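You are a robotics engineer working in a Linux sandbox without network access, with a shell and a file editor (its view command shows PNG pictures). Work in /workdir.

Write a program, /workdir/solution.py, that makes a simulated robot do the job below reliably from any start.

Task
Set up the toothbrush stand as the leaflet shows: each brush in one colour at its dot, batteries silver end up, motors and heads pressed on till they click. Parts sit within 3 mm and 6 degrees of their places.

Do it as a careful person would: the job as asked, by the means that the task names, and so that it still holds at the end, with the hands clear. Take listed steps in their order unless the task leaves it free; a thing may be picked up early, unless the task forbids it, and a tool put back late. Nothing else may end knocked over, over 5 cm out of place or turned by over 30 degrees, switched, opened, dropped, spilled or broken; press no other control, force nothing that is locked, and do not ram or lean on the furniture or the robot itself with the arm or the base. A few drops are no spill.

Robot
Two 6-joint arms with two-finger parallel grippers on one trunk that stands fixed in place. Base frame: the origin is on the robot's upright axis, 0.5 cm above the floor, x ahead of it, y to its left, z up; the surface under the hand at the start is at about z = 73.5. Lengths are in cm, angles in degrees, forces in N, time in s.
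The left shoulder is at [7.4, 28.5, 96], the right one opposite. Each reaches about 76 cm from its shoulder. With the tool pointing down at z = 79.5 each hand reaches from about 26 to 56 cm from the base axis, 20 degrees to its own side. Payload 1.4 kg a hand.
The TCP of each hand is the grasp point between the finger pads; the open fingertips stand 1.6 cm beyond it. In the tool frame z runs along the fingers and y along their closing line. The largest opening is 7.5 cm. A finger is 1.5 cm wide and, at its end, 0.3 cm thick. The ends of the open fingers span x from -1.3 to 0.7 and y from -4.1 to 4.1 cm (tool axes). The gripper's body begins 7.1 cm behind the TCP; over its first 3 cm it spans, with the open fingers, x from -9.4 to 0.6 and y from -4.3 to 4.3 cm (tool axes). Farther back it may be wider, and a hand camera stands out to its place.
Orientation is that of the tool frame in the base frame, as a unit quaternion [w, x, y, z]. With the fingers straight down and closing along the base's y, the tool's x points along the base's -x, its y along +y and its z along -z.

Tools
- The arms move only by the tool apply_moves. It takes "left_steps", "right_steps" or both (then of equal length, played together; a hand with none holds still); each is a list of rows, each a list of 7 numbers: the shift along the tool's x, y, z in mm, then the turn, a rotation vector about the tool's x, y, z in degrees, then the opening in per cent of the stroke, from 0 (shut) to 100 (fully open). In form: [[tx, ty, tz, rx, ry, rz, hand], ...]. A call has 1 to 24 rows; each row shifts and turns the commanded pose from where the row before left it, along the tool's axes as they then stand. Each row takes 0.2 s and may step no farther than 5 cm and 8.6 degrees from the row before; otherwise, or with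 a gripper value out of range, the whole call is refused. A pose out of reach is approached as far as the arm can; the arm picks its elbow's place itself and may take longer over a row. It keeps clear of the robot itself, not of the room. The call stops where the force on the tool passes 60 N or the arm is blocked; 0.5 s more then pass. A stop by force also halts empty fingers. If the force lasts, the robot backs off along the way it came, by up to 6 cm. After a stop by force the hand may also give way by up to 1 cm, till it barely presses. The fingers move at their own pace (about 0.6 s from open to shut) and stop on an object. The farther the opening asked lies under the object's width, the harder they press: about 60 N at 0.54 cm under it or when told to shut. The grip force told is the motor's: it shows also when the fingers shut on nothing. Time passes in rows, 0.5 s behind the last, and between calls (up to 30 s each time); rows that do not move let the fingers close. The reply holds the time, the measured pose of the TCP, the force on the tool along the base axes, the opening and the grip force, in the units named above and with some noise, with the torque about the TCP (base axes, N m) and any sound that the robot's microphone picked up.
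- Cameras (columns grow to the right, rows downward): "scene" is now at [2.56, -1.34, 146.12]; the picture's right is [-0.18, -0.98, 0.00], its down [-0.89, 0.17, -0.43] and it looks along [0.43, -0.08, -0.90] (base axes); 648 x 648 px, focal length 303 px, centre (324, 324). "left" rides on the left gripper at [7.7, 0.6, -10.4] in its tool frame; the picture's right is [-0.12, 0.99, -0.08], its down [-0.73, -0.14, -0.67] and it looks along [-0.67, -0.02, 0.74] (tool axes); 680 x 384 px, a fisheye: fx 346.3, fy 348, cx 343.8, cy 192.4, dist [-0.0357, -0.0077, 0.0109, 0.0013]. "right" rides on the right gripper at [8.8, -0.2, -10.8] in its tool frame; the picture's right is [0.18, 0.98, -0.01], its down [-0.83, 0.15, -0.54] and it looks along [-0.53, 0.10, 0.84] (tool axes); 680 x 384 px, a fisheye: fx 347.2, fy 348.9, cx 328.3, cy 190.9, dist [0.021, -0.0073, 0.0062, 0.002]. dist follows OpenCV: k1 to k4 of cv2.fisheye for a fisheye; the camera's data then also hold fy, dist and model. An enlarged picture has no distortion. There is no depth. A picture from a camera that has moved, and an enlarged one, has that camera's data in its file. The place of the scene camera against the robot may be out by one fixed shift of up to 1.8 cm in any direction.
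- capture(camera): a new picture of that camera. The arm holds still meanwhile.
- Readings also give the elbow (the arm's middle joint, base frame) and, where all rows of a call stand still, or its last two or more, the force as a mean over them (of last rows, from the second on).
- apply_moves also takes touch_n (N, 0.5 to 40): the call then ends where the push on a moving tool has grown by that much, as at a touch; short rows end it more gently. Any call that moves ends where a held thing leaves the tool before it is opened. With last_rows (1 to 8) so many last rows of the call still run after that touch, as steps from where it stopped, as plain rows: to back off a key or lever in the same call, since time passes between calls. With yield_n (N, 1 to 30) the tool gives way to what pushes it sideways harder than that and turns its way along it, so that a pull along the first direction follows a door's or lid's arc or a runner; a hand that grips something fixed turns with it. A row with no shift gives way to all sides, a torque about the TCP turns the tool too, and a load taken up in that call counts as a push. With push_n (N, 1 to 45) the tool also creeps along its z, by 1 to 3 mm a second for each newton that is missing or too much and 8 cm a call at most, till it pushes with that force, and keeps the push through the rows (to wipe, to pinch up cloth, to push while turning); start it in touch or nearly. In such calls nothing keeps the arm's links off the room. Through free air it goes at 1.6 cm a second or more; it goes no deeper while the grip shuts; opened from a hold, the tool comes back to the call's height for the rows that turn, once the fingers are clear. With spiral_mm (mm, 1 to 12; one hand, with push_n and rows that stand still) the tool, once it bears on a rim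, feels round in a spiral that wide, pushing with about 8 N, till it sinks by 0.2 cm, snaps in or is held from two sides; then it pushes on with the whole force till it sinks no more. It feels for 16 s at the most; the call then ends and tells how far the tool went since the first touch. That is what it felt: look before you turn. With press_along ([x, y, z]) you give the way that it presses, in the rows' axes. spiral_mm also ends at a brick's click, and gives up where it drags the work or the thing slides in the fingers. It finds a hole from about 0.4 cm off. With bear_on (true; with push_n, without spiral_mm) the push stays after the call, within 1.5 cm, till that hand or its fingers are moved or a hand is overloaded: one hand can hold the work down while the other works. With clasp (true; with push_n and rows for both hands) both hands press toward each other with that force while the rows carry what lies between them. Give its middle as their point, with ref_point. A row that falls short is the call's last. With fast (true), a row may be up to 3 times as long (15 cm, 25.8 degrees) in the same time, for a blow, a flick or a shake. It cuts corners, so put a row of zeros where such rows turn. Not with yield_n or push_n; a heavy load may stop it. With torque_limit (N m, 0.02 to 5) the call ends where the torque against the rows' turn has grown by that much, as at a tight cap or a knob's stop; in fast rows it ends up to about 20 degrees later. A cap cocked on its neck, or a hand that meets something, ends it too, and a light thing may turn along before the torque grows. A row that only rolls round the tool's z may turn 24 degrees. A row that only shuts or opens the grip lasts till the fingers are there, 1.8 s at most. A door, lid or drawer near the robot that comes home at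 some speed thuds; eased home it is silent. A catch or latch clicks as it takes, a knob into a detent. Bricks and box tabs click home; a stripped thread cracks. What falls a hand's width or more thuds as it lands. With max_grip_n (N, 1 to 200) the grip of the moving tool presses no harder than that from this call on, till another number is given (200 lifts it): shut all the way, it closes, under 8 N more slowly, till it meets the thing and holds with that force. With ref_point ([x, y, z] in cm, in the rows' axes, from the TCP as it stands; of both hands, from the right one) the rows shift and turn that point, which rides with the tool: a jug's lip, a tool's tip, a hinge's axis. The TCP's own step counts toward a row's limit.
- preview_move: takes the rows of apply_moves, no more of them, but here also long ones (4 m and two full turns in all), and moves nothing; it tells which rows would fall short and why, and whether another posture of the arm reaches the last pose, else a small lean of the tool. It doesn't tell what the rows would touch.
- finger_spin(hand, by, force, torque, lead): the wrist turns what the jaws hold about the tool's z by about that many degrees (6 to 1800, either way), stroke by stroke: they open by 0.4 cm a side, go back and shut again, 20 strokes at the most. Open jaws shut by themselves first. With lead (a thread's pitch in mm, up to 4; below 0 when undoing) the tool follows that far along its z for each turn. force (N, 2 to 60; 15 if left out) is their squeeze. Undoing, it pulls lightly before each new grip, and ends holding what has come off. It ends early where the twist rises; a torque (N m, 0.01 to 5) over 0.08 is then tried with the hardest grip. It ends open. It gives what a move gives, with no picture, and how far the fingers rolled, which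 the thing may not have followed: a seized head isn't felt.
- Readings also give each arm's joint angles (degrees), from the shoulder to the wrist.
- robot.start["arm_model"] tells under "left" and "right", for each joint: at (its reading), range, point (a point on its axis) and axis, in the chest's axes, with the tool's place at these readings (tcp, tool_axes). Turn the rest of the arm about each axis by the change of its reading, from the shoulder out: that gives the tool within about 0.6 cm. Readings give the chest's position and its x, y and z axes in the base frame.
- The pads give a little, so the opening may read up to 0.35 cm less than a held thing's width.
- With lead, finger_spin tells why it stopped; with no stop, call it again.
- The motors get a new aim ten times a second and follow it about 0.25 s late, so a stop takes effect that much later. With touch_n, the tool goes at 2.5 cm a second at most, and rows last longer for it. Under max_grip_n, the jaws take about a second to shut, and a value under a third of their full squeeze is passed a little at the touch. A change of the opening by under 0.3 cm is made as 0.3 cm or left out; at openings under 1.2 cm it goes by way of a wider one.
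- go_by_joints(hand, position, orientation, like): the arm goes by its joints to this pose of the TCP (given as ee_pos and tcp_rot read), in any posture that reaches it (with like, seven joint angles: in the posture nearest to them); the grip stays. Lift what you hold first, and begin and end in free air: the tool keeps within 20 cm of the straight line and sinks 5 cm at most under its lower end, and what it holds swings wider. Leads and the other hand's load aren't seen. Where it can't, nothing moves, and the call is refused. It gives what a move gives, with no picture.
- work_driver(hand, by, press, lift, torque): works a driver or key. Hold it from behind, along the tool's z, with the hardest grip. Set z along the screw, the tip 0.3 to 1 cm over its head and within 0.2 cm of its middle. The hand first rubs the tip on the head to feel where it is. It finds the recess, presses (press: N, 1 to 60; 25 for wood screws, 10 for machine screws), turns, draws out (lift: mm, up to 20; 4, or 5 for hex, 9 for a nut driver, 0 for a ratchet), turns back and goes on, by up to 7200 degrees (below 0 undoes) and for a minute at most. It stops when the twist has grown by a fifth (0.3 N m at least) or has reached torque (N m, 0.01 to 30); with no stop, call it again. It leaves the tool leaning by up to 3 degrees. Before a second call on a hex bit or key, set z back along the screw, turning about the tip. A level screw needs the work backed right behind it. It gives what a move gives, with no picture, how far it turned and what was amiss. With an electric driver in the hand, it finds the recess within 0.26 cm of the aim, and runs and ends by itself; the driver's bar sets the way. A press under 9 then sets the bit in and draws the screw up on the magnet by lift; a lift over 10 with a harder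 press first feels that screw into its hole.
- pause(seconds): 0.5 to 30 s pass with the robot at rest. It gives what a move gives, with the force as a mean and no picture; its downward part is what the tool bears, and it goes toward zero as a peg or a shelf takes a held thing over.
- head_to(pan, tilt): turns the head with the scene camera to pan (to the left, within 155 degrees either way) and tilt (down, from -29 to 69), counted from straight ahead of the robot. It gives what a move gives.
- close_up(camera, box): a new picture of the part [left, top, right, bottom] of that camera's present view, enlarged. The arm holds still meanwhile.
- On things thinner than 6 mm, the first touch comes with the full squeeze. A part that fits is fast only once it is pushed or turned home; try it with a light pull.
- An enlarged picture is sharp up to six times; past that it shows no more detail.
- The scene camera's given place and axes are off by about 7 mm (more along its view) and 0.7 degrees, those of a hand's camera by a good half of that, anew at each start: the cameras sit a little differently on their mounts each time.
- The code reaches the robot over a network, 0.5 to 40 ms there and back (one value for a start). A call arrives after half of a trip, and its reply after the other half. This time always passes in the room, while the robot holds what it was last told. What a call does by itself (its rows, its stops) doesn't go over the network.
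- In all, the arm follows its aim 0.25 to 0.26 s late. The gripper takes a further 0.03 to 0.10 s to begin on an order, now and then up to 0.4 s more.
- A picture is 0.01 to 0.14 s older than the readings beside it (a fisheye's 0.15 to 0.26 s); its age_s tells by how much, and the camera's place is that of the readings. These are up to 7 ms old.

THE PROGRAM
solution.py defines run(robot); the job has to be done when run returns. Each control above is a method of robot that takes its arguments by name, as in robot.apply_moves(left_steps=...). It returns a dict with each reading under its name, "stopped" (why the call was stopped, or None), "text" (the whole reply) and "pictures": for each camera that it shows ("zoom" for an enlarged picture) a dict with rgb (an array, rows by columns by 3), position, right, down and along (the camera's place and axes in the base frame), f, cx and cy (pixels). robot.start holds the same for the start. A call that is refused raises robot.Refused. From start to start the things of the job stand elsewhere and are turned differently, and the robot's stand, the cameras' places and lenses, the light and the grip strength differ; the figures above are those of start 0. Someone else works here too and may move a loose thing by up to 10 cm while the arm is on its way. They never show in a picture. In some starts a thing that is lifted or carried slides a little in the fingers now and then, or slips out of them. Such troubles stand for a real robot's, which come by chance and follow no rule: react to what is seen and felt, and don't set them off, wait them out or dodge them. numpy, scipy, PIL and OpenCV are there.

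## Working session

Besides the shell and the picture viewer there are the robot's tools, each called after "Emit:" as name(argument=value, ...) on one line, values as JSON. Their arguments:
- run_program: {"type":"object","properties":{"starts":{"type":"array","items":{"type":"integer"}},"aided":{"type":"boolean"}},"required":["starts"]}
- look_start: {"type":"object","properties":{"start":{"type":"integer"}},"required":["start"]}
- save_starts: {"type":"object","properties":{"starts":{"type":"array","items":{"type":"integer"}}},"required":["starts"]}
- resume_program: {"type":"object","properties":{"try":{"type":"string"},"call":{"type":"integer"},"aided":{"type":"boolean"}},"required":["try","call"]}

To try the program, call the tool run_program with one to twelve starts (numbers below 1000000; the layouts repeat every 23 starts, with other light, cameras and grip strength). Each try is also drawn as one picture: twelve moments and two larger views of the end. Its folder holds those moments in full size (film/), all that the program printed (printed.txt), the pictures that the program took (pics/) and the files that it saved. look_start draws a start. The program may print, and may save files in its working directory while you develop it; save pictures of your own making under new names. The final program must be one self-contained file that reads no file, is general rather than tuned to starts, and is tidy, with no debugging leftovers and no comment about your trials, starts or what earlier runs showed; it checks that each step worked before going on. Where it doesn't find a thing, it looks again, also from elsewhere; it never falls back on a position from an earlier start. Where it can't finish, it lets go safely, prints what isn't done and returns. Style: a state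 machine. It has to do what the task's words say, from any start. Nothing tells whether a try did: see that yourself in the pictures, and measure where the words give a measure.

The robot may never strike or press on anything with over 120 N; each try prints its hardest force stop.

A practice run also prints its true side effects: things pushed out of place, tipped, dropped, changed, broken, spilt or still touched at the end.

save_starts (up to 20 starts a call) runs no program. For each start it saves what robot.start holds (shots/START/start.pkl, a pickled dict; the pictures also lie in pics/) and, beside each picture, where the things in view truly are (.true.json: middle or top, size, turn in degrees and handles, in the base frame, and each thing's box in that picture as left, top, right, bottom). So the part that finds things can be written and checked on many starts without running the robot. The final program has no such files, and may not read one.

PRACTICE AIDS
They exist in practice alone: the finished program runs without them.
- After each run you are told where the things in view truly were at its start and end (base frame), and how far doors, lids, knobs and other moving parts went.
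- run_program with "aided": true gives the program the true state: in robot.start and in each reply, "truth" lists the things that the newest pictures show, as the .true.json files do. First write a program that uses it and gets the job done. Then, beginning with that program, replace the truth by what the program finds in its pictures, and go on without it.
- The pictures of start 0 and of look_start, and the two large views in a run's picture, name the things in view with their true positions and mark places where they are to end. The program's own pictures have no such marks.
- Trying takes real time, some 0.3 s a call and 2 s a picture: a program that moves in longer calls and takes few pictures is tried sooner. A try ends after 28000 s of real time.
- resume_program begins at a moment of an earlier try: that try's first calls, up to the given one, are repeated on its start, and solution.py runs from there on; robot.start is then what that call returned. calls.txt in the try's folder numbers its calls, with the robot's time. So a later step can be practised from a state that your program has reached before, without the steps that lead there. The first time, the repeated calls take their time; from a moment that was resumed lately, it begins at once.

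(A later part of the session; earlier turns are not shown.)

```bash
cd /workdir && cat src/k_job.py
```

```text
# ----------------------------------------------------------------- the job

SWEEP = ((38, 9, 97, -58, 15), (40, 8, 101, -30, 22), (40, 8, 96, 60, 20), (28, 18, 101, 0, 5), (30, 30, 98, -10, 3),
         (40, 28, 98, 40, 22), (40, 28, 96, 75, 20), (40, 28, 96, 105, 20), REST)

# Where a part that met the rim is tried next: so far the way that sight is least sure, and so far across.
FEELING = ((0, 0), (0, 0), (0.1, 0), (-0.1, 0), (0.25, 0), (-0.25, 0), (0.05, 0.1), (-0.05, -0.1))
MOST_TROUBLES = 30
MOST_TROUBLES = 8  #DBG
MOST_FAILURES = 8       # with one part
HARDEST_PRESS = 54


def outlooks(arm, point, reaches, leans, asides=(0,), tilt=28):
    """True postures from which the hand's camera has the point in the open part of its view."""
    course, lean, reach, aside = (g.ravel() for g in np.meshgrid(np.arange(-180, 180, 15), leans, reaches, asides))
    R = leaning(course * DEG, lean * DEG)
    ray = (about(1, -tilt * DEG) @ about(0, aside * DEG))[..., 2]
    T = frame(R, point - (R @ (arm.mount[:3, 3] + reach[:, None] * ray)[..., None])[..., 0])
    q, room = arm.kin.inverse(T)
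    return q[(room > 4 * DEG) & (np.abs(q[:, 0]) < 100 * DEG)]


class State(Enum):
    SURVEY = auto()
    CALIBRATE = auto()
    FIND = auto()
    CHOOSE = auto()
    SEARCH = auto()
    APPROACH = auto()
    GRASP = auto()
    CARRY = auto()
    SET_DOWN = auto()
    ALIGN = auto()
    INSERT = auto()
    PRESS = auto()
    RELEASE = auto()
    CHECK = auto()
    RECOVER = auto()
    INSPECT = auto()
    FINISH = auto()
    DONE = auto()


class Job:
    """The state machine: each state is a method that returns the next state."""

    def __init__(self, robot):
        self.robot, self.state = robot, State.SURVEY
        self.arms = [Arm(robot, side) for side in ("left", "right")]
        self.arms[0].other, self.arms[1].other = self.arms[::-1]
        self.views, self.world, self.leg, self.troubles = [], None, None, 0
        self.lookers = []       # the working hand, and the other one while it watches

    def run(self):
        while self.state is not State.DONE:
            trace(self)  #DBG
            try:
                self.state = getattr(self, self.state.name.lower())()
            except (Trouble, self.robot.Refused) as trouble:
                print(f"{self.state.name.lower()}: {trouble}")
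                log('TROUBLE', trouble)  #DBG
                self.troubles += 1
                self.state = State.RECOVER if self.troubles < MOST_TROUBLES else State.FINISH

    # What the states share.

    def travel(self, arm, goals, space=None):
        """Takes an arm to the first of some postures that it finds a free way to. Tells whether there was one."""
        for goal in goals[:6]:
            if np.abs(goal - arm.posture).max() < 1.5 * DEG:
                return True
            path = (space or self.world.space(arm.other)).route(arm, goal)
            if path is not None:
                arm.follow(path, 0.8 if arm.held else 1.0, 3)
                if arm.adrift or goal is arm.rest:
                    arm.anchor()
                return True
        return False

    def park(self, arm, space=None):
        if not self.travel(arm, [arm.rest], space):
            self.travel(arm.other, [arm.other.rest], space)
            self.travel(arm, [arm.rest], space)

    def hover(self, arm, T, height):
        """Takes an arm to about that height over a pose."""
        goals = [self.above(arm, T, h) for h in (height, height + 3, height - 1.5)]
        if not self.travel(arm, goals):
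            self.park(arm.other)
            if not self.travel(arm, goals):
                raise Trouble("there is no free way for the arm")

    def above(self, arm, T, height):
        """The posture as nearly that far above a pose as the arm can rise."""
        q, room = arm.kin.inverse(raised(T, np.linspace(height, 0, 12)))
        return q[np.argmax(room > min(2.5 * DEG, room.max() - 1e-6))]

    def bodies(self, but=None):
        return [self.world.stand, *self.world.standing(but)]

    def sight(self, arm, point, size, reach, but=None):
        """Lets a hand look at a point and take its bearings from the stand. Returns the view if that showed it."""
        world, view = self.world, arm.look(point, size)
        mounted = [p for p in world.standing(but) if p.state != "loose"]
        others = [p for p in world.parts if p.state != "missing"]
        if not track_stand(view, world.stand, mounted, [p for p in others if p not in mounted], reach):
            view.error = 0.3
        bases = [p for p in world.column(self.leg.socket) if p is not but and p.kind is not BATTERY]
        if bases and reach < 1:
            track_base(view, bases[-1], [world.stand, *others])
        show([view], [world.stand, *mounted], others)  #DBG
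        arm.relocate(view.tool)
        return view if view.error < 0.3 or reach < 1 else None

    def post_watch(self, point, T):
        """Sends the idle hand to where it sees a point from the side, while the other works there with its tool at T."""
        worker, arm = self.leg.arm, self.leg.arm.other
        space = self.world.space(worker)
        for height in (0, HOVER + 3):
            space.arm(worker, self.above(worker, T, height))
        q = outlooks(arm, point, (24, 32, 42, 54, 68), range(-10, 71, 16), (-25, 0, 25))
        q = q[space.clearance(arm, q, arm.gap) > 3]
        lines = (arm.kin.forward(q) @ arm.mount)[:, :3, 3] - point
        away = np.linalg.norm(lines, axis=1)
        screens = [worker.body(T), *(b for b in self.bodies() if b not in self.world.column(self.leg.socket))]
        probes = point + corners(1.2, 1.2, 1.6) + 0.1 * UP
        seen = np.mean([cast(screens, probe, unit(lines))[0] > away for probe in probes], axis=0)
        across = np.abs(np.cross(unit(lines), unit((point - (T @ worker.mount)[:3, 3]) * [1, 1, 0]))[:, 2])
        merit = seen ** 2 * (across + 0.2) / (1 + away / 80) - 0.03 * np.abs(q - arm.posture).sum(1)
        if self.travel(arm, q[np.argsort(-merit)], space) and self.sight(arm, point - 3 * UP, 30, 1.5):
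            self.lookers.append(arm)
        if len(q): i = merit.argmax(); log('watch', len(self.lookers), seen[i], across[i], away[i])  #DBG

    def widest_gap(self, arm, T, leg):
        """The opening that leaves the fingers the most room, on their way down to a pose, from all things."""
        space = self.world.space(arm.other, but=leg.part)
        q = np.array([self.above(arm, T, h) for h in (0, 1.5, 3, HOVER)])
        gaps = np.minimum(leg.width + np.arange(0.8, 3.3, 0.4), FULL_OPENING)
        rooms = []
        for gap in gaps:
            solids, floor, _ = space.clearances(arm, q, gap)
            rooms.append(min((gap - leg.width) / 2, solids.min() + 0.05 * gap, 3 * floor.min() + 0.4) + 0.01 * gap)
        return gaps[np.argmax(rooms)]

    def home_pose(self):
        return frame(self.leg.goal[:3, :3], self.world.home(self.leg.part, self.leg.socket)[:3, 3])

    def mouth(self):
        return self.home_pose()[:3, 3] + self.leg.part.scale * self.leg.part.kind.entry * UP

    def watch_held(self):
        """Sees how the part sits in the fingers, together with its place if that is on the stand."""
        leg = self.leg
        arm, part = leg.arm, leg.part
        point, size = part.point(0.3 * part.kind.length * UP), part.kind.length + 4
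        view = arm.look(point, size) if leg.socket is None else self.sight(arm, point, size, 0.3)
        if arm.opening < 0.3 or not track_held(view, leg.pinch, self.bodies()):
            raise Trouble(f"the {part} isn't in the fingers as it should be")
        spread = doubt(view, point, 1.5 * view.error, 0.3)
        if arm.other in self.lookers:
            spread = cross_check(self.sight(arm.other, part.pose[:3, 3], 11, 0.3), arm, self.bodies(), spread)
        leg.unsure = np.r_[np.linalg.eigh(spread[:2, :2])[1][:, 1], 0]

    def plan(self, part):
        """The next leg for a part, or None."""
        if part.state == "missing" or len(part.failures) >= MOST_FAILURES:
            return None
        planner = Planner(self.world, part, self.arms, self.leg)
        return planner.press() if part.state == "placed" else planner.homeward()

    def clear_way(self, part):
        """A leg that takes away a neighbour which keeps the hands from a part, or None."""
        loose = [p for p in self.world.standing(part) if p.state == "loose"] if part.state == "loose" else []
        for neighbour in sorted(loose, key=lambda p: norm(p.middle - part.middle))[:3]:
            neighbour.state = "missing"
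            helps = self.plan(part)
            neighbour.state = "loose"
            leg = helps and Planner(self.world, neighbour, self.arms, self.leg).aside(part.middle)
            if leg:
                return leg
        return None

    def count_parts(self, views):
        world = self.world
        wanted = [p for p in world.parts if p.state == "missing"]
        census(views, wanted, world.standing(), world.stand, world.leaflet, [arm.kin.base for arm in self.arms])

    # The states.

    def survey(self):
        """Each hand in turn photographs its half of the table from a safe height."""
        self.views = []
        for arm in self.arms:
            arm.follow([arm.rest])
            arm.anchor()
        for arm in self.arms:
            for spot in SWEEP:
                arm.follow([arm.side_posture(*spot)], still=3)
                self.views.append(arm.look())
            fix_mount(arm, self.views[-len(SWEEP):])
        return State.CALIBRATE

    def calibrate(self):
        """Finds the stand, and learns from views of it how far each arm is from where it reads."""
        stand = max((find_stand(v) for v in self.views), key=lambda found: found[0])[1]
        if stand is None:
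            raise Trouble("the stand isn't to be seen")
        calibration = Calibration(self.arms, stand)
        for reach in (45, 20):
            calibration.sightings.clear()
            for view in self.views:
                view.remodel()
                calibration.add(view, reach)
            calibration.solve()
        for arm in self.arms:
            space = Space(TABLE + 15, arm.other)
            space.box(frame(p=[63, 0, TABLE]), (22, 200, 30))
            for y in (-60, 60):
                space.box(frame(p=[30, y, TABLE]), (100, 20, 80))
            q = outlooks(arm, stand.point(3 * UP), (26, 32, 38, 46, 56), range(-20, 56, 12), (-25, 0, 25))
            q = q[space.clearance(arm, q, FULL_OPENING) > 2.5]
            for _ in range(3):
                used = [s[1] for s in calibration.sightings if s[0] is arm] + [arm.joints]
                novelty = np.linalg.norm((q[:, None] - used) * [2, 1.5, 1, 1, 1, 0.6], axis=2).min(1)
                if self.travel(arm, q[np.argsort(-novelty)], space):
                    calibration.add(arm.look(stand.point(3 * UP), 36), 30)
            self.park(arm, space)
        calibration.solve()
        self.world = World(stand)
        return State.FIND

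    def find(self):
        """Finds the leaflet and the parts in the pictures of the survey."""
        world = self.world
        for view in self.views:
            view.remodel()
        world.leaflet = find_leaflet(self.views, world.stand)
        self.count_parts(self.views)
        world.holder = [p.middle for p in world.standing() if p.kind is HEAD and p.upright]
        world.marks = [p.middle[:2] for p in world.standing()] + list(world.stand.point(corners(30, 9.5, 0))[:, :2])
        checkpoint(self, True)  #DBG
        self.views = []
        return State.CHOOSE

    def choose(self):
        """Plans the next leg, in the leaflet's order."""
        parts = self.world.parts
        held = next((p for p in parts if p.state == "held"), None)
        todo = next(filter(None, ([p for p in parts if p.kind in step and p.state != "home"] for step in STEPS)), [])
        todo.sort(key=lambda p: (len(p.failures) // 2, not (self.leg and p is self.leg.part)))
        if held:
            leg = not self.leg.pecks and self.plan(held) or Planner(self.world, held, self.arms, self.leg).aside()
        elif not todo:
            return State.INSPECT
        elif any(p.state == "missing" and not p.sought for p in parts):
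            return State.SEARCH
        else:
            leg = next(filter(None, itertools.chain(map(self.plan, todo), map(self.clear_way, todo))), None)
        if not leg:
            return State.SEARCH if any(p.state == "missing" and p.sought < 3 for p in todo) else State.FINISH
        self.leg = leg
        log('leg', leg.part, leg.arm.side, 'cost', leg.cost, 'g', math.atan2(-leg.grasp[2, 0], -leg.grasp[2, 2]) / DEG, leg.pinch[2], leg.socket, leg.goal[:3, 3])  #DBG
        return State.CARRY if held else State.APPROACH

    def search(self):
        """Looks for the missing parts: where they were last seen, and then all over the table."""
        world, views, chance = self.world, [], np.random.default_rng(self.troubles)
        missing = [p for p in world.parts if p.state == "missing"]
        last = [p.middle[:2] for p in missing if p.pose is not None]
        grid = [np.array(spot) + chance.uniform(-5, 5, 2) for spot in itertools.product((20, 42, 64), range(-50, 51, 25))]
        grid.sort(key=lambda spot: min(norm(spot - p) for p in last or [world.stand.pose[:2, 3]]))
        for part in missing:
            part.sought += 1
        for spot in 2 * last + grid:
            arm, point = self.arms[int(spot[1] < 0)], np.r_[spot, world.table]
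            self.park(arm.other)
            space = world.space(arm.other)
            q = outlooks(arm, point, (30, 36, 44, 54), range(-20, 45, 12), (-20, 0, 20), 32)
            solids, floor, beyond = space.clearances(arm, q, FULL_OPENING)
            lines = (arm.kin.forward(q) @ arm.mount)[:, :3, 3] - point
            novelty = np.linalg.norm(lines[:, None] + point - [point, *(v.eye for v in views)], axis=2).min(1)
            merit = (np.minimum(novelty, 18) + 15 * unit(lines)[:, 2] - 0.3 * np.linalg.norm(lines, axis=1)
                     + chance.uniform(0, 2 * missing[0].sought, len(q)))
            order = [i for i in np.argsort(-merit) if solids[i] > 2.5 and floor[i] > TALLEST + 1 and beyond[i] < 0]
            if self.travel(arm, q[order], space):
                arm.grip(FULL_OPENING)
                arm.local = np.eye(4)
                views.append(arm.look())
                if len(views) > 1:
                    self.count_parts(views)
            if all(p.state != "missing" for p in missing):
                break
        return State.CHOOSE

    def approach(self):
        """Takes the hand over the part, and sees that it is still there."""
        leg = self.leg
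        arm, part, before = leg.arm, leg.part, leg.part.pose
        self.park(arm.other)
        self.lookers = [arm]
        if part.state == "loose":
            arm.local = np.eye(4)
        arm.gap = self.widest_gap(arm, part.pose @ leg.grasp, leg)
        self.hover(arm, part.pose @ leg.grasp, HOVER + 2)
        if part.state == "placed":
            self.sight(arm, part.pose[:3, 3], 24, 1.0)
        elif not track_loose(arm.look(part.middle, part.kind.length + 6), part, self.bodies(part)):
            raise part.lost()
        moved = difference(part.pose, before)
        return State.CHOOSE if norm(moved[:3]) > 1.2 or norm(moved[3:]) > 12 * DEG else State.GRASP

    def grasp(self):
        """Lowers the open fingers around the part, centres them by sight and shuts them."""
        leg = self.leg
        arm, part = leg.arm, leg.part
        grip = apply(leg.grasp, leg.pinch)
        T = part.pose @ leg.grasp
        arm.gap = self.widest_gap(arm, T, leg)
        arm.follow([self.above(arm, T, h) for h in (HOVER, 3.5, 2, 0)], 0.35, 3)
        for attempt in range(3):
            arm.poise(leg.pinch, apply(part.pose, grip), 0.12)
            if abs(apply(arm.pose, leg.pinch)[2] - apply(part.pose, grip)[2]) > 0.25:
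                arm.dip(leg.pinch, apply(part.pose, grip))
            if part.state == "placed":
                self.sight(arm, part.middle, part.kind.length + 4, 0.4)
            elif not track_loose(arm.look(part.middle, part.kind.length + 4), part, self.bodies(part), 0.9):
                raise part.lost()
            miss = apply(inv(arm.pose) @ part.pose, grip) - leg.pinch
            log('grasp miss', miss, 'gap', arm.gap)  #DBG
            if np.abs(miss).max() < 0.28 + 0.05 * attempt:
                break
        arm.grip(leg.width + 0.6)
        arm.grip(0, part.kind.squeeze)
        log('closed', arm.opening, leg.width, arm.reply[arm.side + '_grip_force'])  #DBG
        if not max(leg.width - 0.7, 0.15) < arm.opening < leg.width + 0.7:
            raise Trouble(f"the fingers didn't get the {part}")
        planned, seen = inv(leg.grasp), inv(arm.pose) @ part.pose
        R = turn_onto(planned[:3, 2], seen[:3, 2] * [1, 0, 1]) @ planned[:3, :3]
        arm.held, arm.hold, arm.heard = part, frame(R, apply(seen, grip) * [1, 0, 1] - R @ grip), ""
        if part.state == "placed":
            return State.PRESS
        part.state = "held"
        arm.follow([self.above(arm, arm.pose, h) for h in (1.5, 3)], 0.5, 0)
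        return State.CARRY

    def carry(self):
        """Takes the part over its place, and sees how it sits in the fingers."""
        leg = self.leg
        arm, part, before = leg.arm, leg.part, leg.arm.hold
        self.lookers = [arm]
        self.hover(arm, leg.goal @ inv(arm.hold), 3.0 if leg.socket is None else part.kind.entry - part.kind.drop + 3.0)
        if leg.socket is not None:
            if not self.sight(arm, leg.goal[:3, 3], 30, 1.2):
                raise Trouble("the stand isn't where it was")
            self.post_watch(self.mouth(), leg.goal @ inv(arm.hold))
        self.watch_held()
        if norm(difference(arm.hold, before)[3:]) > 8 * DEG:
            return State.CHOOSE
        return State.SET_DOWN if leg.socket is None else State.ALIGN

    def set_down(self):
        arm = self.leg.arm
        arm.line(shifted(self.leg.goal, 1.5 * UP) @ inv(arm.hold), 0.5, 0)
        arm.line(shifted(self.leg.goal, -0.8 * UP) @ inv(arm.hold), 0.15)
        log('set down', difference(arm.held.pose, self.leg.goal) / np.repeat([1, DEG], 3))  #DBG
        return State.RELEASE

    def align(self):
        """Poises the part's foot just over the mouth of its place, by sight."""
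        leg = self.leg
        arm, mouth = leg.arm, self.mouth()
        q = arm.kin.inverse(frame(leg.goal[:3, :3], mouth) @ inv(arm.hold))[0]
        q[1] += 0.8 / arm.kin.jacobian(q, mouth)[2, 1]
        arm.line(arm.kin.forward(q), 0.25, 3)
        away = leg.unsure * np.sign(leg.unsure @ [1, 0.1, 0])
        feel = np.dot(FEELING[leg.pecks], [away, np.cross(UP, away)])
        for attempt in range(5):
            arm.poise(arm.hold[:3, 3], self.mouth() + feel, 0.04)
            self.watch_held()
            miss = arm.landing(arm.hold[:3, 3], self.mouth() + feel)[1]
            log('poised', miss, leg.part.pose[2, 3] - mouth[2], 'tilt', leg.part.axis[:2] / DEG)  #DBG
            if norm(miss) < 0.055 + 0.015 * attempt:
                break
        return State.INSERT

    def insert(self):
        """Lowers the part into its place, or lifts it again if it meets the rim."""
        leg = self.leg
        arm, part, kind = leg.arm, leg.part, leg.part.kind
        for depth in (0.6, 1.0):
            if part.pose[2, 3] > self.mouth()[2] - 0.4:
                arm.dip(arm.hold[:3, 3], self.mouth() - depth * UP)
                log('dipped', part.pose[:3, 3] - self.mouth())  #DBG
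        self.watch_held()
        log('seen at', part.pose[:3, 3] - self.mouth())  #DBG
        if part.pose[2, 3] > self.mouth()[2] - 0.3 or norm((part.pose[:3, 3] - self.mouth())[:2]) > 0.5:
            leg.pecks += 1
            arm.dip(arm.hold[:3, 3], self.mouth() + 1.8 * UP)
            if leg.pecks == len(FEELING):
                raise Trouble(f"the {part} doesn't go in")
            return State.ALIGN
        home = self.home_pose()
        arm.line(shifted(home, (part.scale * kind.drop or -0.4) * UP) @ inv(arm.hold), 0.15)
        log('sunk', part.pose[:3, 3] - home[:3, 3], 'tilt', part.axis[:2] / DEG, arm.force)  #DBG
        return State.PRESS if kind.pressing and wrist_lever(arm, arm.pose, part.middle) < LONGEST_LEVER else State.RELEASE

    def press(self):
        """Presses the part straight down, harder and harder, till it clicks."""
        arm, part = self.leg.arm, self.leg.part
        per_newton = -arm.kin.jacobian(arm.posture, part.pose[:3, 3])[2] / STIFFNESS
        rest, start = arm.joints + arm.lead(per_newton) * [0, 1, 1, 0, 0, 0], part.pose
        for force in range(4, HARDEST_PRESS + 12, 4):
            arm.play([rest + f * per_newton for f in (force - 2, force)], 1)
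            gone = part.pose[:3, 3] - start[:3, 3]
            log('press', force, difference(part.pose, start) / np.repeat([1, DEG], 3), arm.force, arm.opening)  #DBG
            if arm.heard_click or arm.force[2] > HARDEST_PRESS - 2 or norm(gone) > 1.8 + 0.025 * force:
                break
        return State.RELEASE

    def release(self):
        """Eases the arm, opens the fingers and lifts them clear."""
        leg = self.leg
        arm, part, strain = leg.arm, leg.part, leg.arm.strain
        part.clicked, arm.held = arm.heard_click, None
        part.state, part.socket = "loose" if leg.socket is None else "placed", leg.socket
        for share in (0.25, 0) if np.abs(strain).max() > 4 * DEG else (0,):
            arm.play([arm.joints + s * arm.strain for s in np.linspace(1, share, 5)[1:]], 1)
        arm.grip(self.widest_gap(arm, arm.pose, leg))
        arm.follow([self.above(arm, arm.pose, h) for h in np.linspace(1, HOVER + 1, 5)], 0.4, 3)
        return State.CHECK

    def check(self):
        """Sees where the part has come to rest."""
        leg = self.leg
        arm, part = leg.arm, leg.part
        if leg.socket is None:
            part.pose = leg.goal
            if not track_loose(arm.look(part.middle, part.kind.length + 6), part, self.bodies(part)):
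                raise part.lost()
            return State.CHOOSE
        part.pose = home = self.home_pose()
        views = [self.sight(a, part.point(0.3 * part.kind.length * UP), part.kind.length + 9, 0.6, part) for a in self.lookers]
        poses = [shifted(home, h * UP) for h in np.arange(0, part.kind.entry + 0.3, 0.3)]
        share = best_fit(views, part, self.bodies(part), poses, lambda p: leeway([0.05, 0.05, 0.3], [1, 1, 8]), 0.3)
        off = difference(part.pose, home)
        log('check', part, share, off / np.repeat([1, DEG], 3), part.clicked); show(views, [part], self.bodies(part))  #DBG
        if share < 0.35:
            raise part.lost()
        if part.clicked or not part.kind.pressing:
            part.state, part.pose = "home", home
        elif leg.pressing:
            raise Trouble(f"the {part} didn't click")
        return State.CHOOSE

    def recover(self):
        """Frees the hand after a trouble, and notes what it was trying."""
        if self.world is None:
            return State.SURVEY if self.troubles < 3 else State.FINISH
        for arm in self.arms:
            if self.leg and arm is self.leg.arm:
                part = self.leg.part
                part.failures.append(arm.pose)
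                if arm.held and arm.opening < 0.15 + 0.3 * self.leg.width:
                    part.lost()
                if part.state != "held":
                    arm.held = None
                    arm.grip(max(arm.gap, self.leg.width + 1.5))
            if arm.adrift or self.leg and arm is self.leg.arm:
                arm.follow([self.above(arm, arm.pose, h) for h in (1.5, 3, HOVER)], 0.4)
                arm.anchor()
        return State.CHOOSE

    def inspect(self):
        return State.FINISH

    def finish(self):
        for arm in self.arms:
            self.park(arm)
        left = [str(p) for p in self.world.parts if p.state != "home"]
        print("Not done: " + ", ".join(left) if left else "The stand is set up.")
        return State.DONE


def run(robot):
    return debug_run(robot)  #DBG
    Job(robot).run()
```

Emit:
run_program(starts=[0,6,10,14], aided=true)

```text
start 0: the program ran to its end; ended at 2276 s after 1746 calls; force stops 0; side effects: none; picture: runs/019_start0/film.png
truly, at the start (base frame, cm): toothbrush stand middle [34.9, -6.0, 75.6], turned -118.0 degrees; blue brush handle middle [47.5, 28.9, 77.1], turned 120.0 degrees; battery middle [38.3, -50.2, 76.0], turned -131.0 degrees; red brush handle middle [42.7, -8.7, 77.1], turned 112.0 degrees; battery middle [18.4, -17.0, 76.0], turned 155.0 degrees; green brush handle middle [52.9, 5.7, 77.1], turned -2.0 degrees; battery middle [47.4, -22.7, 76.0], turned 65.0 degrees; yellow rinsing beaker middle [22.0, -39.4, 77.8], turned -69.0 degrees; teal toothpaste tube middle [43.9, -16.6, 79.3], turned 63.0 degrees; blue brush motor middle [38.6, 14.8, 74.9], turned -135.0 degrees; blue brush head middle [46.2, -37.3, 77.5], turned -124.0 degrees; red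 brush motor middle [49.2, 15.0, 74.9], turned 119.0 degrees; red brush head middle [44.5, -41.7, 77.5], turned -100.0 degrees; green brush motor middle [54.8, 34.0, 74.9], turned -144.0 degrees; green brush head middle [40.9, -43.4, 77.5], turned -117.0 degrees; spares holder middle [42.3, -39.0, 74.6], turned -120.0 degrees
truly, at the end (base frame, cm): toothbrush stand middle [34.9, -6.0, 75.6], turned -118.0 degrees; blue brush handle middle [37.2, -2.2, 78.7], turned 69.0 degrees; battery middle [31.8, -12.1, 81.0], turned -146.0 degrees; red brush handle middle [34.5, -7.2, 78.7], turned 84.0 degrees; battery middle [34.5, -7.2, 81.0], turned -63.0 degrees; green brush handle middle [31.8, -12.1, 78.7], turned -44.0 degrees; yellow rinsing beaker middle [40.5, 3.7, 79.4], turned 99.0 degrees; teal toothpaste tube middle [29.3, -16.8, 80.9], turned -114.0 degrees; blue brush motor middle [37.2, -2.2, 84.9], turned -38.0 degrees; blue brush head middle [37.1, -2.1, 90.0], turned -118.0 degrees; red brush motor middle [34.5, -7.2, 84.9], turned 30.0 degrees; red brush head middle [34.4, -7.1, 90.0], turned -118.0 degrees; green brush motor middle [31.8, -12.1, 84.9], turned -5.0 degrees; green brush head middle [31.7, -12.0, 90.0], turned -138.0 degrees; spares holder middle [42.3, -39.0, 74.6], turned -120.0 degrees
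grasp: the battery isn't where it was
insert: the blue motor doesn't go in
insert: the tube doesn't go in
insert: the tube doesn't go in
check: the tube isn't where it was
The stand is set up.

start 6: the program ran to its end; ended at 1353 s after 955 calls; force stops 0; side effects: none; picture: runs/019_start6/film.png
truly, at the start (base frame, cm): toothbrush stand middle [44.9, 0.6, 75.6], turned -89.0 degrees; blue brush handle middle [46.1, 38.4, 77.2], turned -179.0 degrees; battery middle [56.5, -9.5, 76.0], turned 152.0 degrees; red brush handle middle [31.0, 11.6, 77.2], turned 131.0 degrees; battery middle [33.7, -37.1, 76.0], turned 107.0 degrees; green brush handle middle [46.6, 18.9, 77.2], turned -134.0 degrees; battery middle [61.2, -15.6, 76.0], turned -111.0 degrees; yellow rinsing beaker middle [55.6, -0.2, 77.9], turned -4.0 degrees; teal toothpaste tube middle [45.0, -37.4, 79.4], turned -35.0 degrees; blue brush motor middle [60.2, 25.5, 74.8], turned -174.0 degrees; blue brush head middle [54.8, -29.5, 77.5], turned -99.0 degrees; red brush motor middle [45.0, 29.5, 74.8], turned -150.0 degrees; red brush head middle [54.5, -26.1, 77.5], turned -99.0 degrees; green brush motor middle [60.7, 37.0, 74.8], turned -102.0 degrees; green brush head middle [55.8, -32.2, 77.5], turned -95.0 degrees; spares holder middle [53.7, -29.8, 74.6], turned -84.0 degrees
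truly, at the end (base frame, cm): toothbrush stand middle [44.9, 0.6, 75.6], turned -89.0 degrees; blue brush handle middle [45.1, 5.2, 78.8], turned 156.0 degrees; red brush handle middle [45.2, -0.7, 78.8], turned 126.0 degrees; battery middle [45.2, 5.1, 81.2], turned 171.0 degrees; green brush handle middle [45.3, -6.5, 78.8], turned -139.0 degrees; battery middle [45.2, -0.6, 81.2], turned -102.0 degrees; yellow rinsing beaker middle [45.0, 12.1, 79.5], turned -21.0 degrees; teal toothpaste tube middle [44.8, -10.2, 81.4], turned 117.0 degrees; blue brush motor middle [45.1, 5.2, 85.2], turned -114.0 degrees; blue brush head middle [45.0, 5.2, 90.5], turned -89.0 degrees; red brush motor middle [45.2, -0.7, 85.2], turned -148.0 degrees; red brush head middle [45.0, -0.7, 90.5], turned -87.0 degrees; green brush motor middle [45.3, -6.5, 85.2], turned 140.0 degrees; green brush head middle [45.1, -6.5, 90.5], turned -90.0 degrees; spares holder middle [53.7, -29.8, 74.6], turned -84.0 degrees
approach: the blue motor isn't where it was
grasp: the fingers didn't get the green motor
grasp: the fingers didn't get the green motor
grasp: the fingers didn't get the green motor
The stand is set up.

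start 10: the program ran to its end; ended at 1068 s after 720 calls; force stops 0; side effects: none; picture: runs/019_start10/film.png
truly, at the start (base frame, cm): toothbrush stand middle [39.2, 10.1, 75.1], turned -85.0 degrees; blue brush handle middle [26.8, 37.9, 76.5], turned 23.0 degrees; battery middle [45.5, -30.7, 75.5], turned 51.0 degrees; red brush handle middle [54.4, 42.9, 76.5], turned -155.0 degrees; battery middle [42.9, -35.4, 75.5], turned 43.0 degrees; green brush handle middle [52.3, 3.8, 76.5], turned -76.0 degrees; battery middle [62.8, -25.2, 75.5], turned -41.0 degrees; yellow rinsing beaker middle [25.4, -3.3, 77.2], turned 4.0 degrees; teal toothpaste tube middle [33.9, -18.7, 78.6], turned -173.0 degrees; blue brush motor middle [37.5, 30.5, 74.4], turned -88.0 degrees; blue brush head middle [53.3, -16.3, 76.9], turned -109.0 degrees; red brush motor middle [51.3, 14.8, 74.4], turned 73.0 degrees; red brush head middle [51.9, -20.3, 76.9], turned -109.0 degrees; green brush motor middle [45.8, 44.2, 76.5], turned -102.0 degrees; green brush head middle [54.7, -12.2, 76.9], turned -109.0 degrees; toothbrush leaflet middle [71.0, 10.1, 87.5], turned -88.0 degrees
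truly, at the end (base frame, cm): toothbrush stand middle [39.2, 10.1, 75.1], turned -85.0 degrees; blue brush handle middle [39.0, 14.4, 78.0], turned -83.0 degrees; red brush handle middle [39.5, 9.0, 78.0], turned -170.0 degrees; green brush handle middle [40.1, 3.6, 78.0], turned -82.0 degrees; yellow rinsing beaker middle [36.5, 29.6, 77.2], turned 72.0 degrees; teal toothpaste tube middle [33.9, -18.7, 78.6], turned -173.0 degrees; blue brush motor middle [39.0, 14.4, 83.9], turned 175.0 degrees; blue brush head middle [38.9, 14.4, 88.8], turned -84.0 degrees; red brush motor middle [39.5, 9.0, 83.9], turned 166.0 degrees; red brush head middle [29.0, -2.1, 73.8], turned 49.0 degrees; green brush motor middle [40.1, 3.6, 83.9], turned -117.0 degrees; green brush head middle [52.0, 2.1, 73.8], turned 111.0 degrees; spares holder middle [50.6, -15.2, 74.2], turned -110.0 degrees
check: the red head isn't where it was
check: the green head isn't where it was
Not done: red head, green head, tube, beaker

start 14: the program ran to its end; ended at 1037 s after 701 calls; force stops 0; side effects: none; picture: runs/019_start14/film.png
truly, at the start (base frame, cm): toothbrush stand middle [40.8, 16.8, 76.7], turned -95.0 degrees; blue brush handle middle [39.8, 44.3, 78.1], turned 174.0 degrees; battery middle [51.2, -5.5, 77.1], turned 152.0 degrees; red brush handle middle [58.3, 19.3, 78.1], turned 138.0 degrees; battery middle [46.7, -20.2, 77.1], turned -102.0 degrees; green brush handle middle [30.9, 41.6, 78.1], turned -161.0 degrees; battery middle [45.3, -0.3, 77.1], turned -80.0 degrees; yellow rinsing beaker middle [40.3, -8.4, 78.8], turned -76.0 degrees; teal toothpaste tube middle [51.7, 18.0, 80.2], turned 168.0 degrees; blue brush motor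 middle [52.4, 34.6, 78.1], turned -78.0 degrees; blue brush head middle [61.1, -10.5, 78.5], turned -110.0 degrees; red brush motor middle [57.4, 48.7, 75.9], turned -118.0 degrees; red brush head middle [60.7, -15.8, 78.5], turned -66.0 degrees; green brush motor middle [34.4, 36.3, 75.9], turned 15.0 degrees; green brush head middle [61.9, -4.4, 78.5], turned -87.0 degrees; toothbrush leaflet middle [73.4, 19.3, 87.7], turned -75.0 degrees
truly, at the end (base frame, cm): toothbrush stand middle [40.8, 16.8, 76.7], turned -95.0 degrees; blue brush handle middle [41.4, 21.1, 79.7], turned 137.0 degrees; red brush handle middle [40.9, 15.7, 79.7], turned 122.0 degrees; green brush handle middle [40.4, 10.2, 79.7], turned -164.0 degrees; battery middle [40.9, 15.7, 81.9], turned -83.0 degrees; yellow rinsing beaker middle [40.3, -8.4, 78.8], turned -76.0 degrees; teal toothpaste tube middle [51.7, 18.0, 80.2], turned 168.0 degrees; blue brush motor middle [41.4, 21.1, 85.6], turned -104.0 degrees; blue brush head middle [39.1, 0.1, 76.1], turned -92.0 degrees; red brush motor middle [40.9, 15.7, 85.6], turned -142.0 degrees; red brush head middle [40.8, 15.7, 90.6], turned -95.0 degrees; green brush motor middle [40.4, 10.2, 85.6], turned 149.0 degrees; green brush head middle [40.3, 10.2, 90.6], turned -95.0 degrees
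truly, parts that move: bathroom door lever turns from 0 (shut) to 40 (open) degrees: -0 at the start, -0 to -0 on the way, -0 at the end
check: the blue head isn't where it was
check: the green head isn't where it was
Not done: blue head, tube, beaker
```

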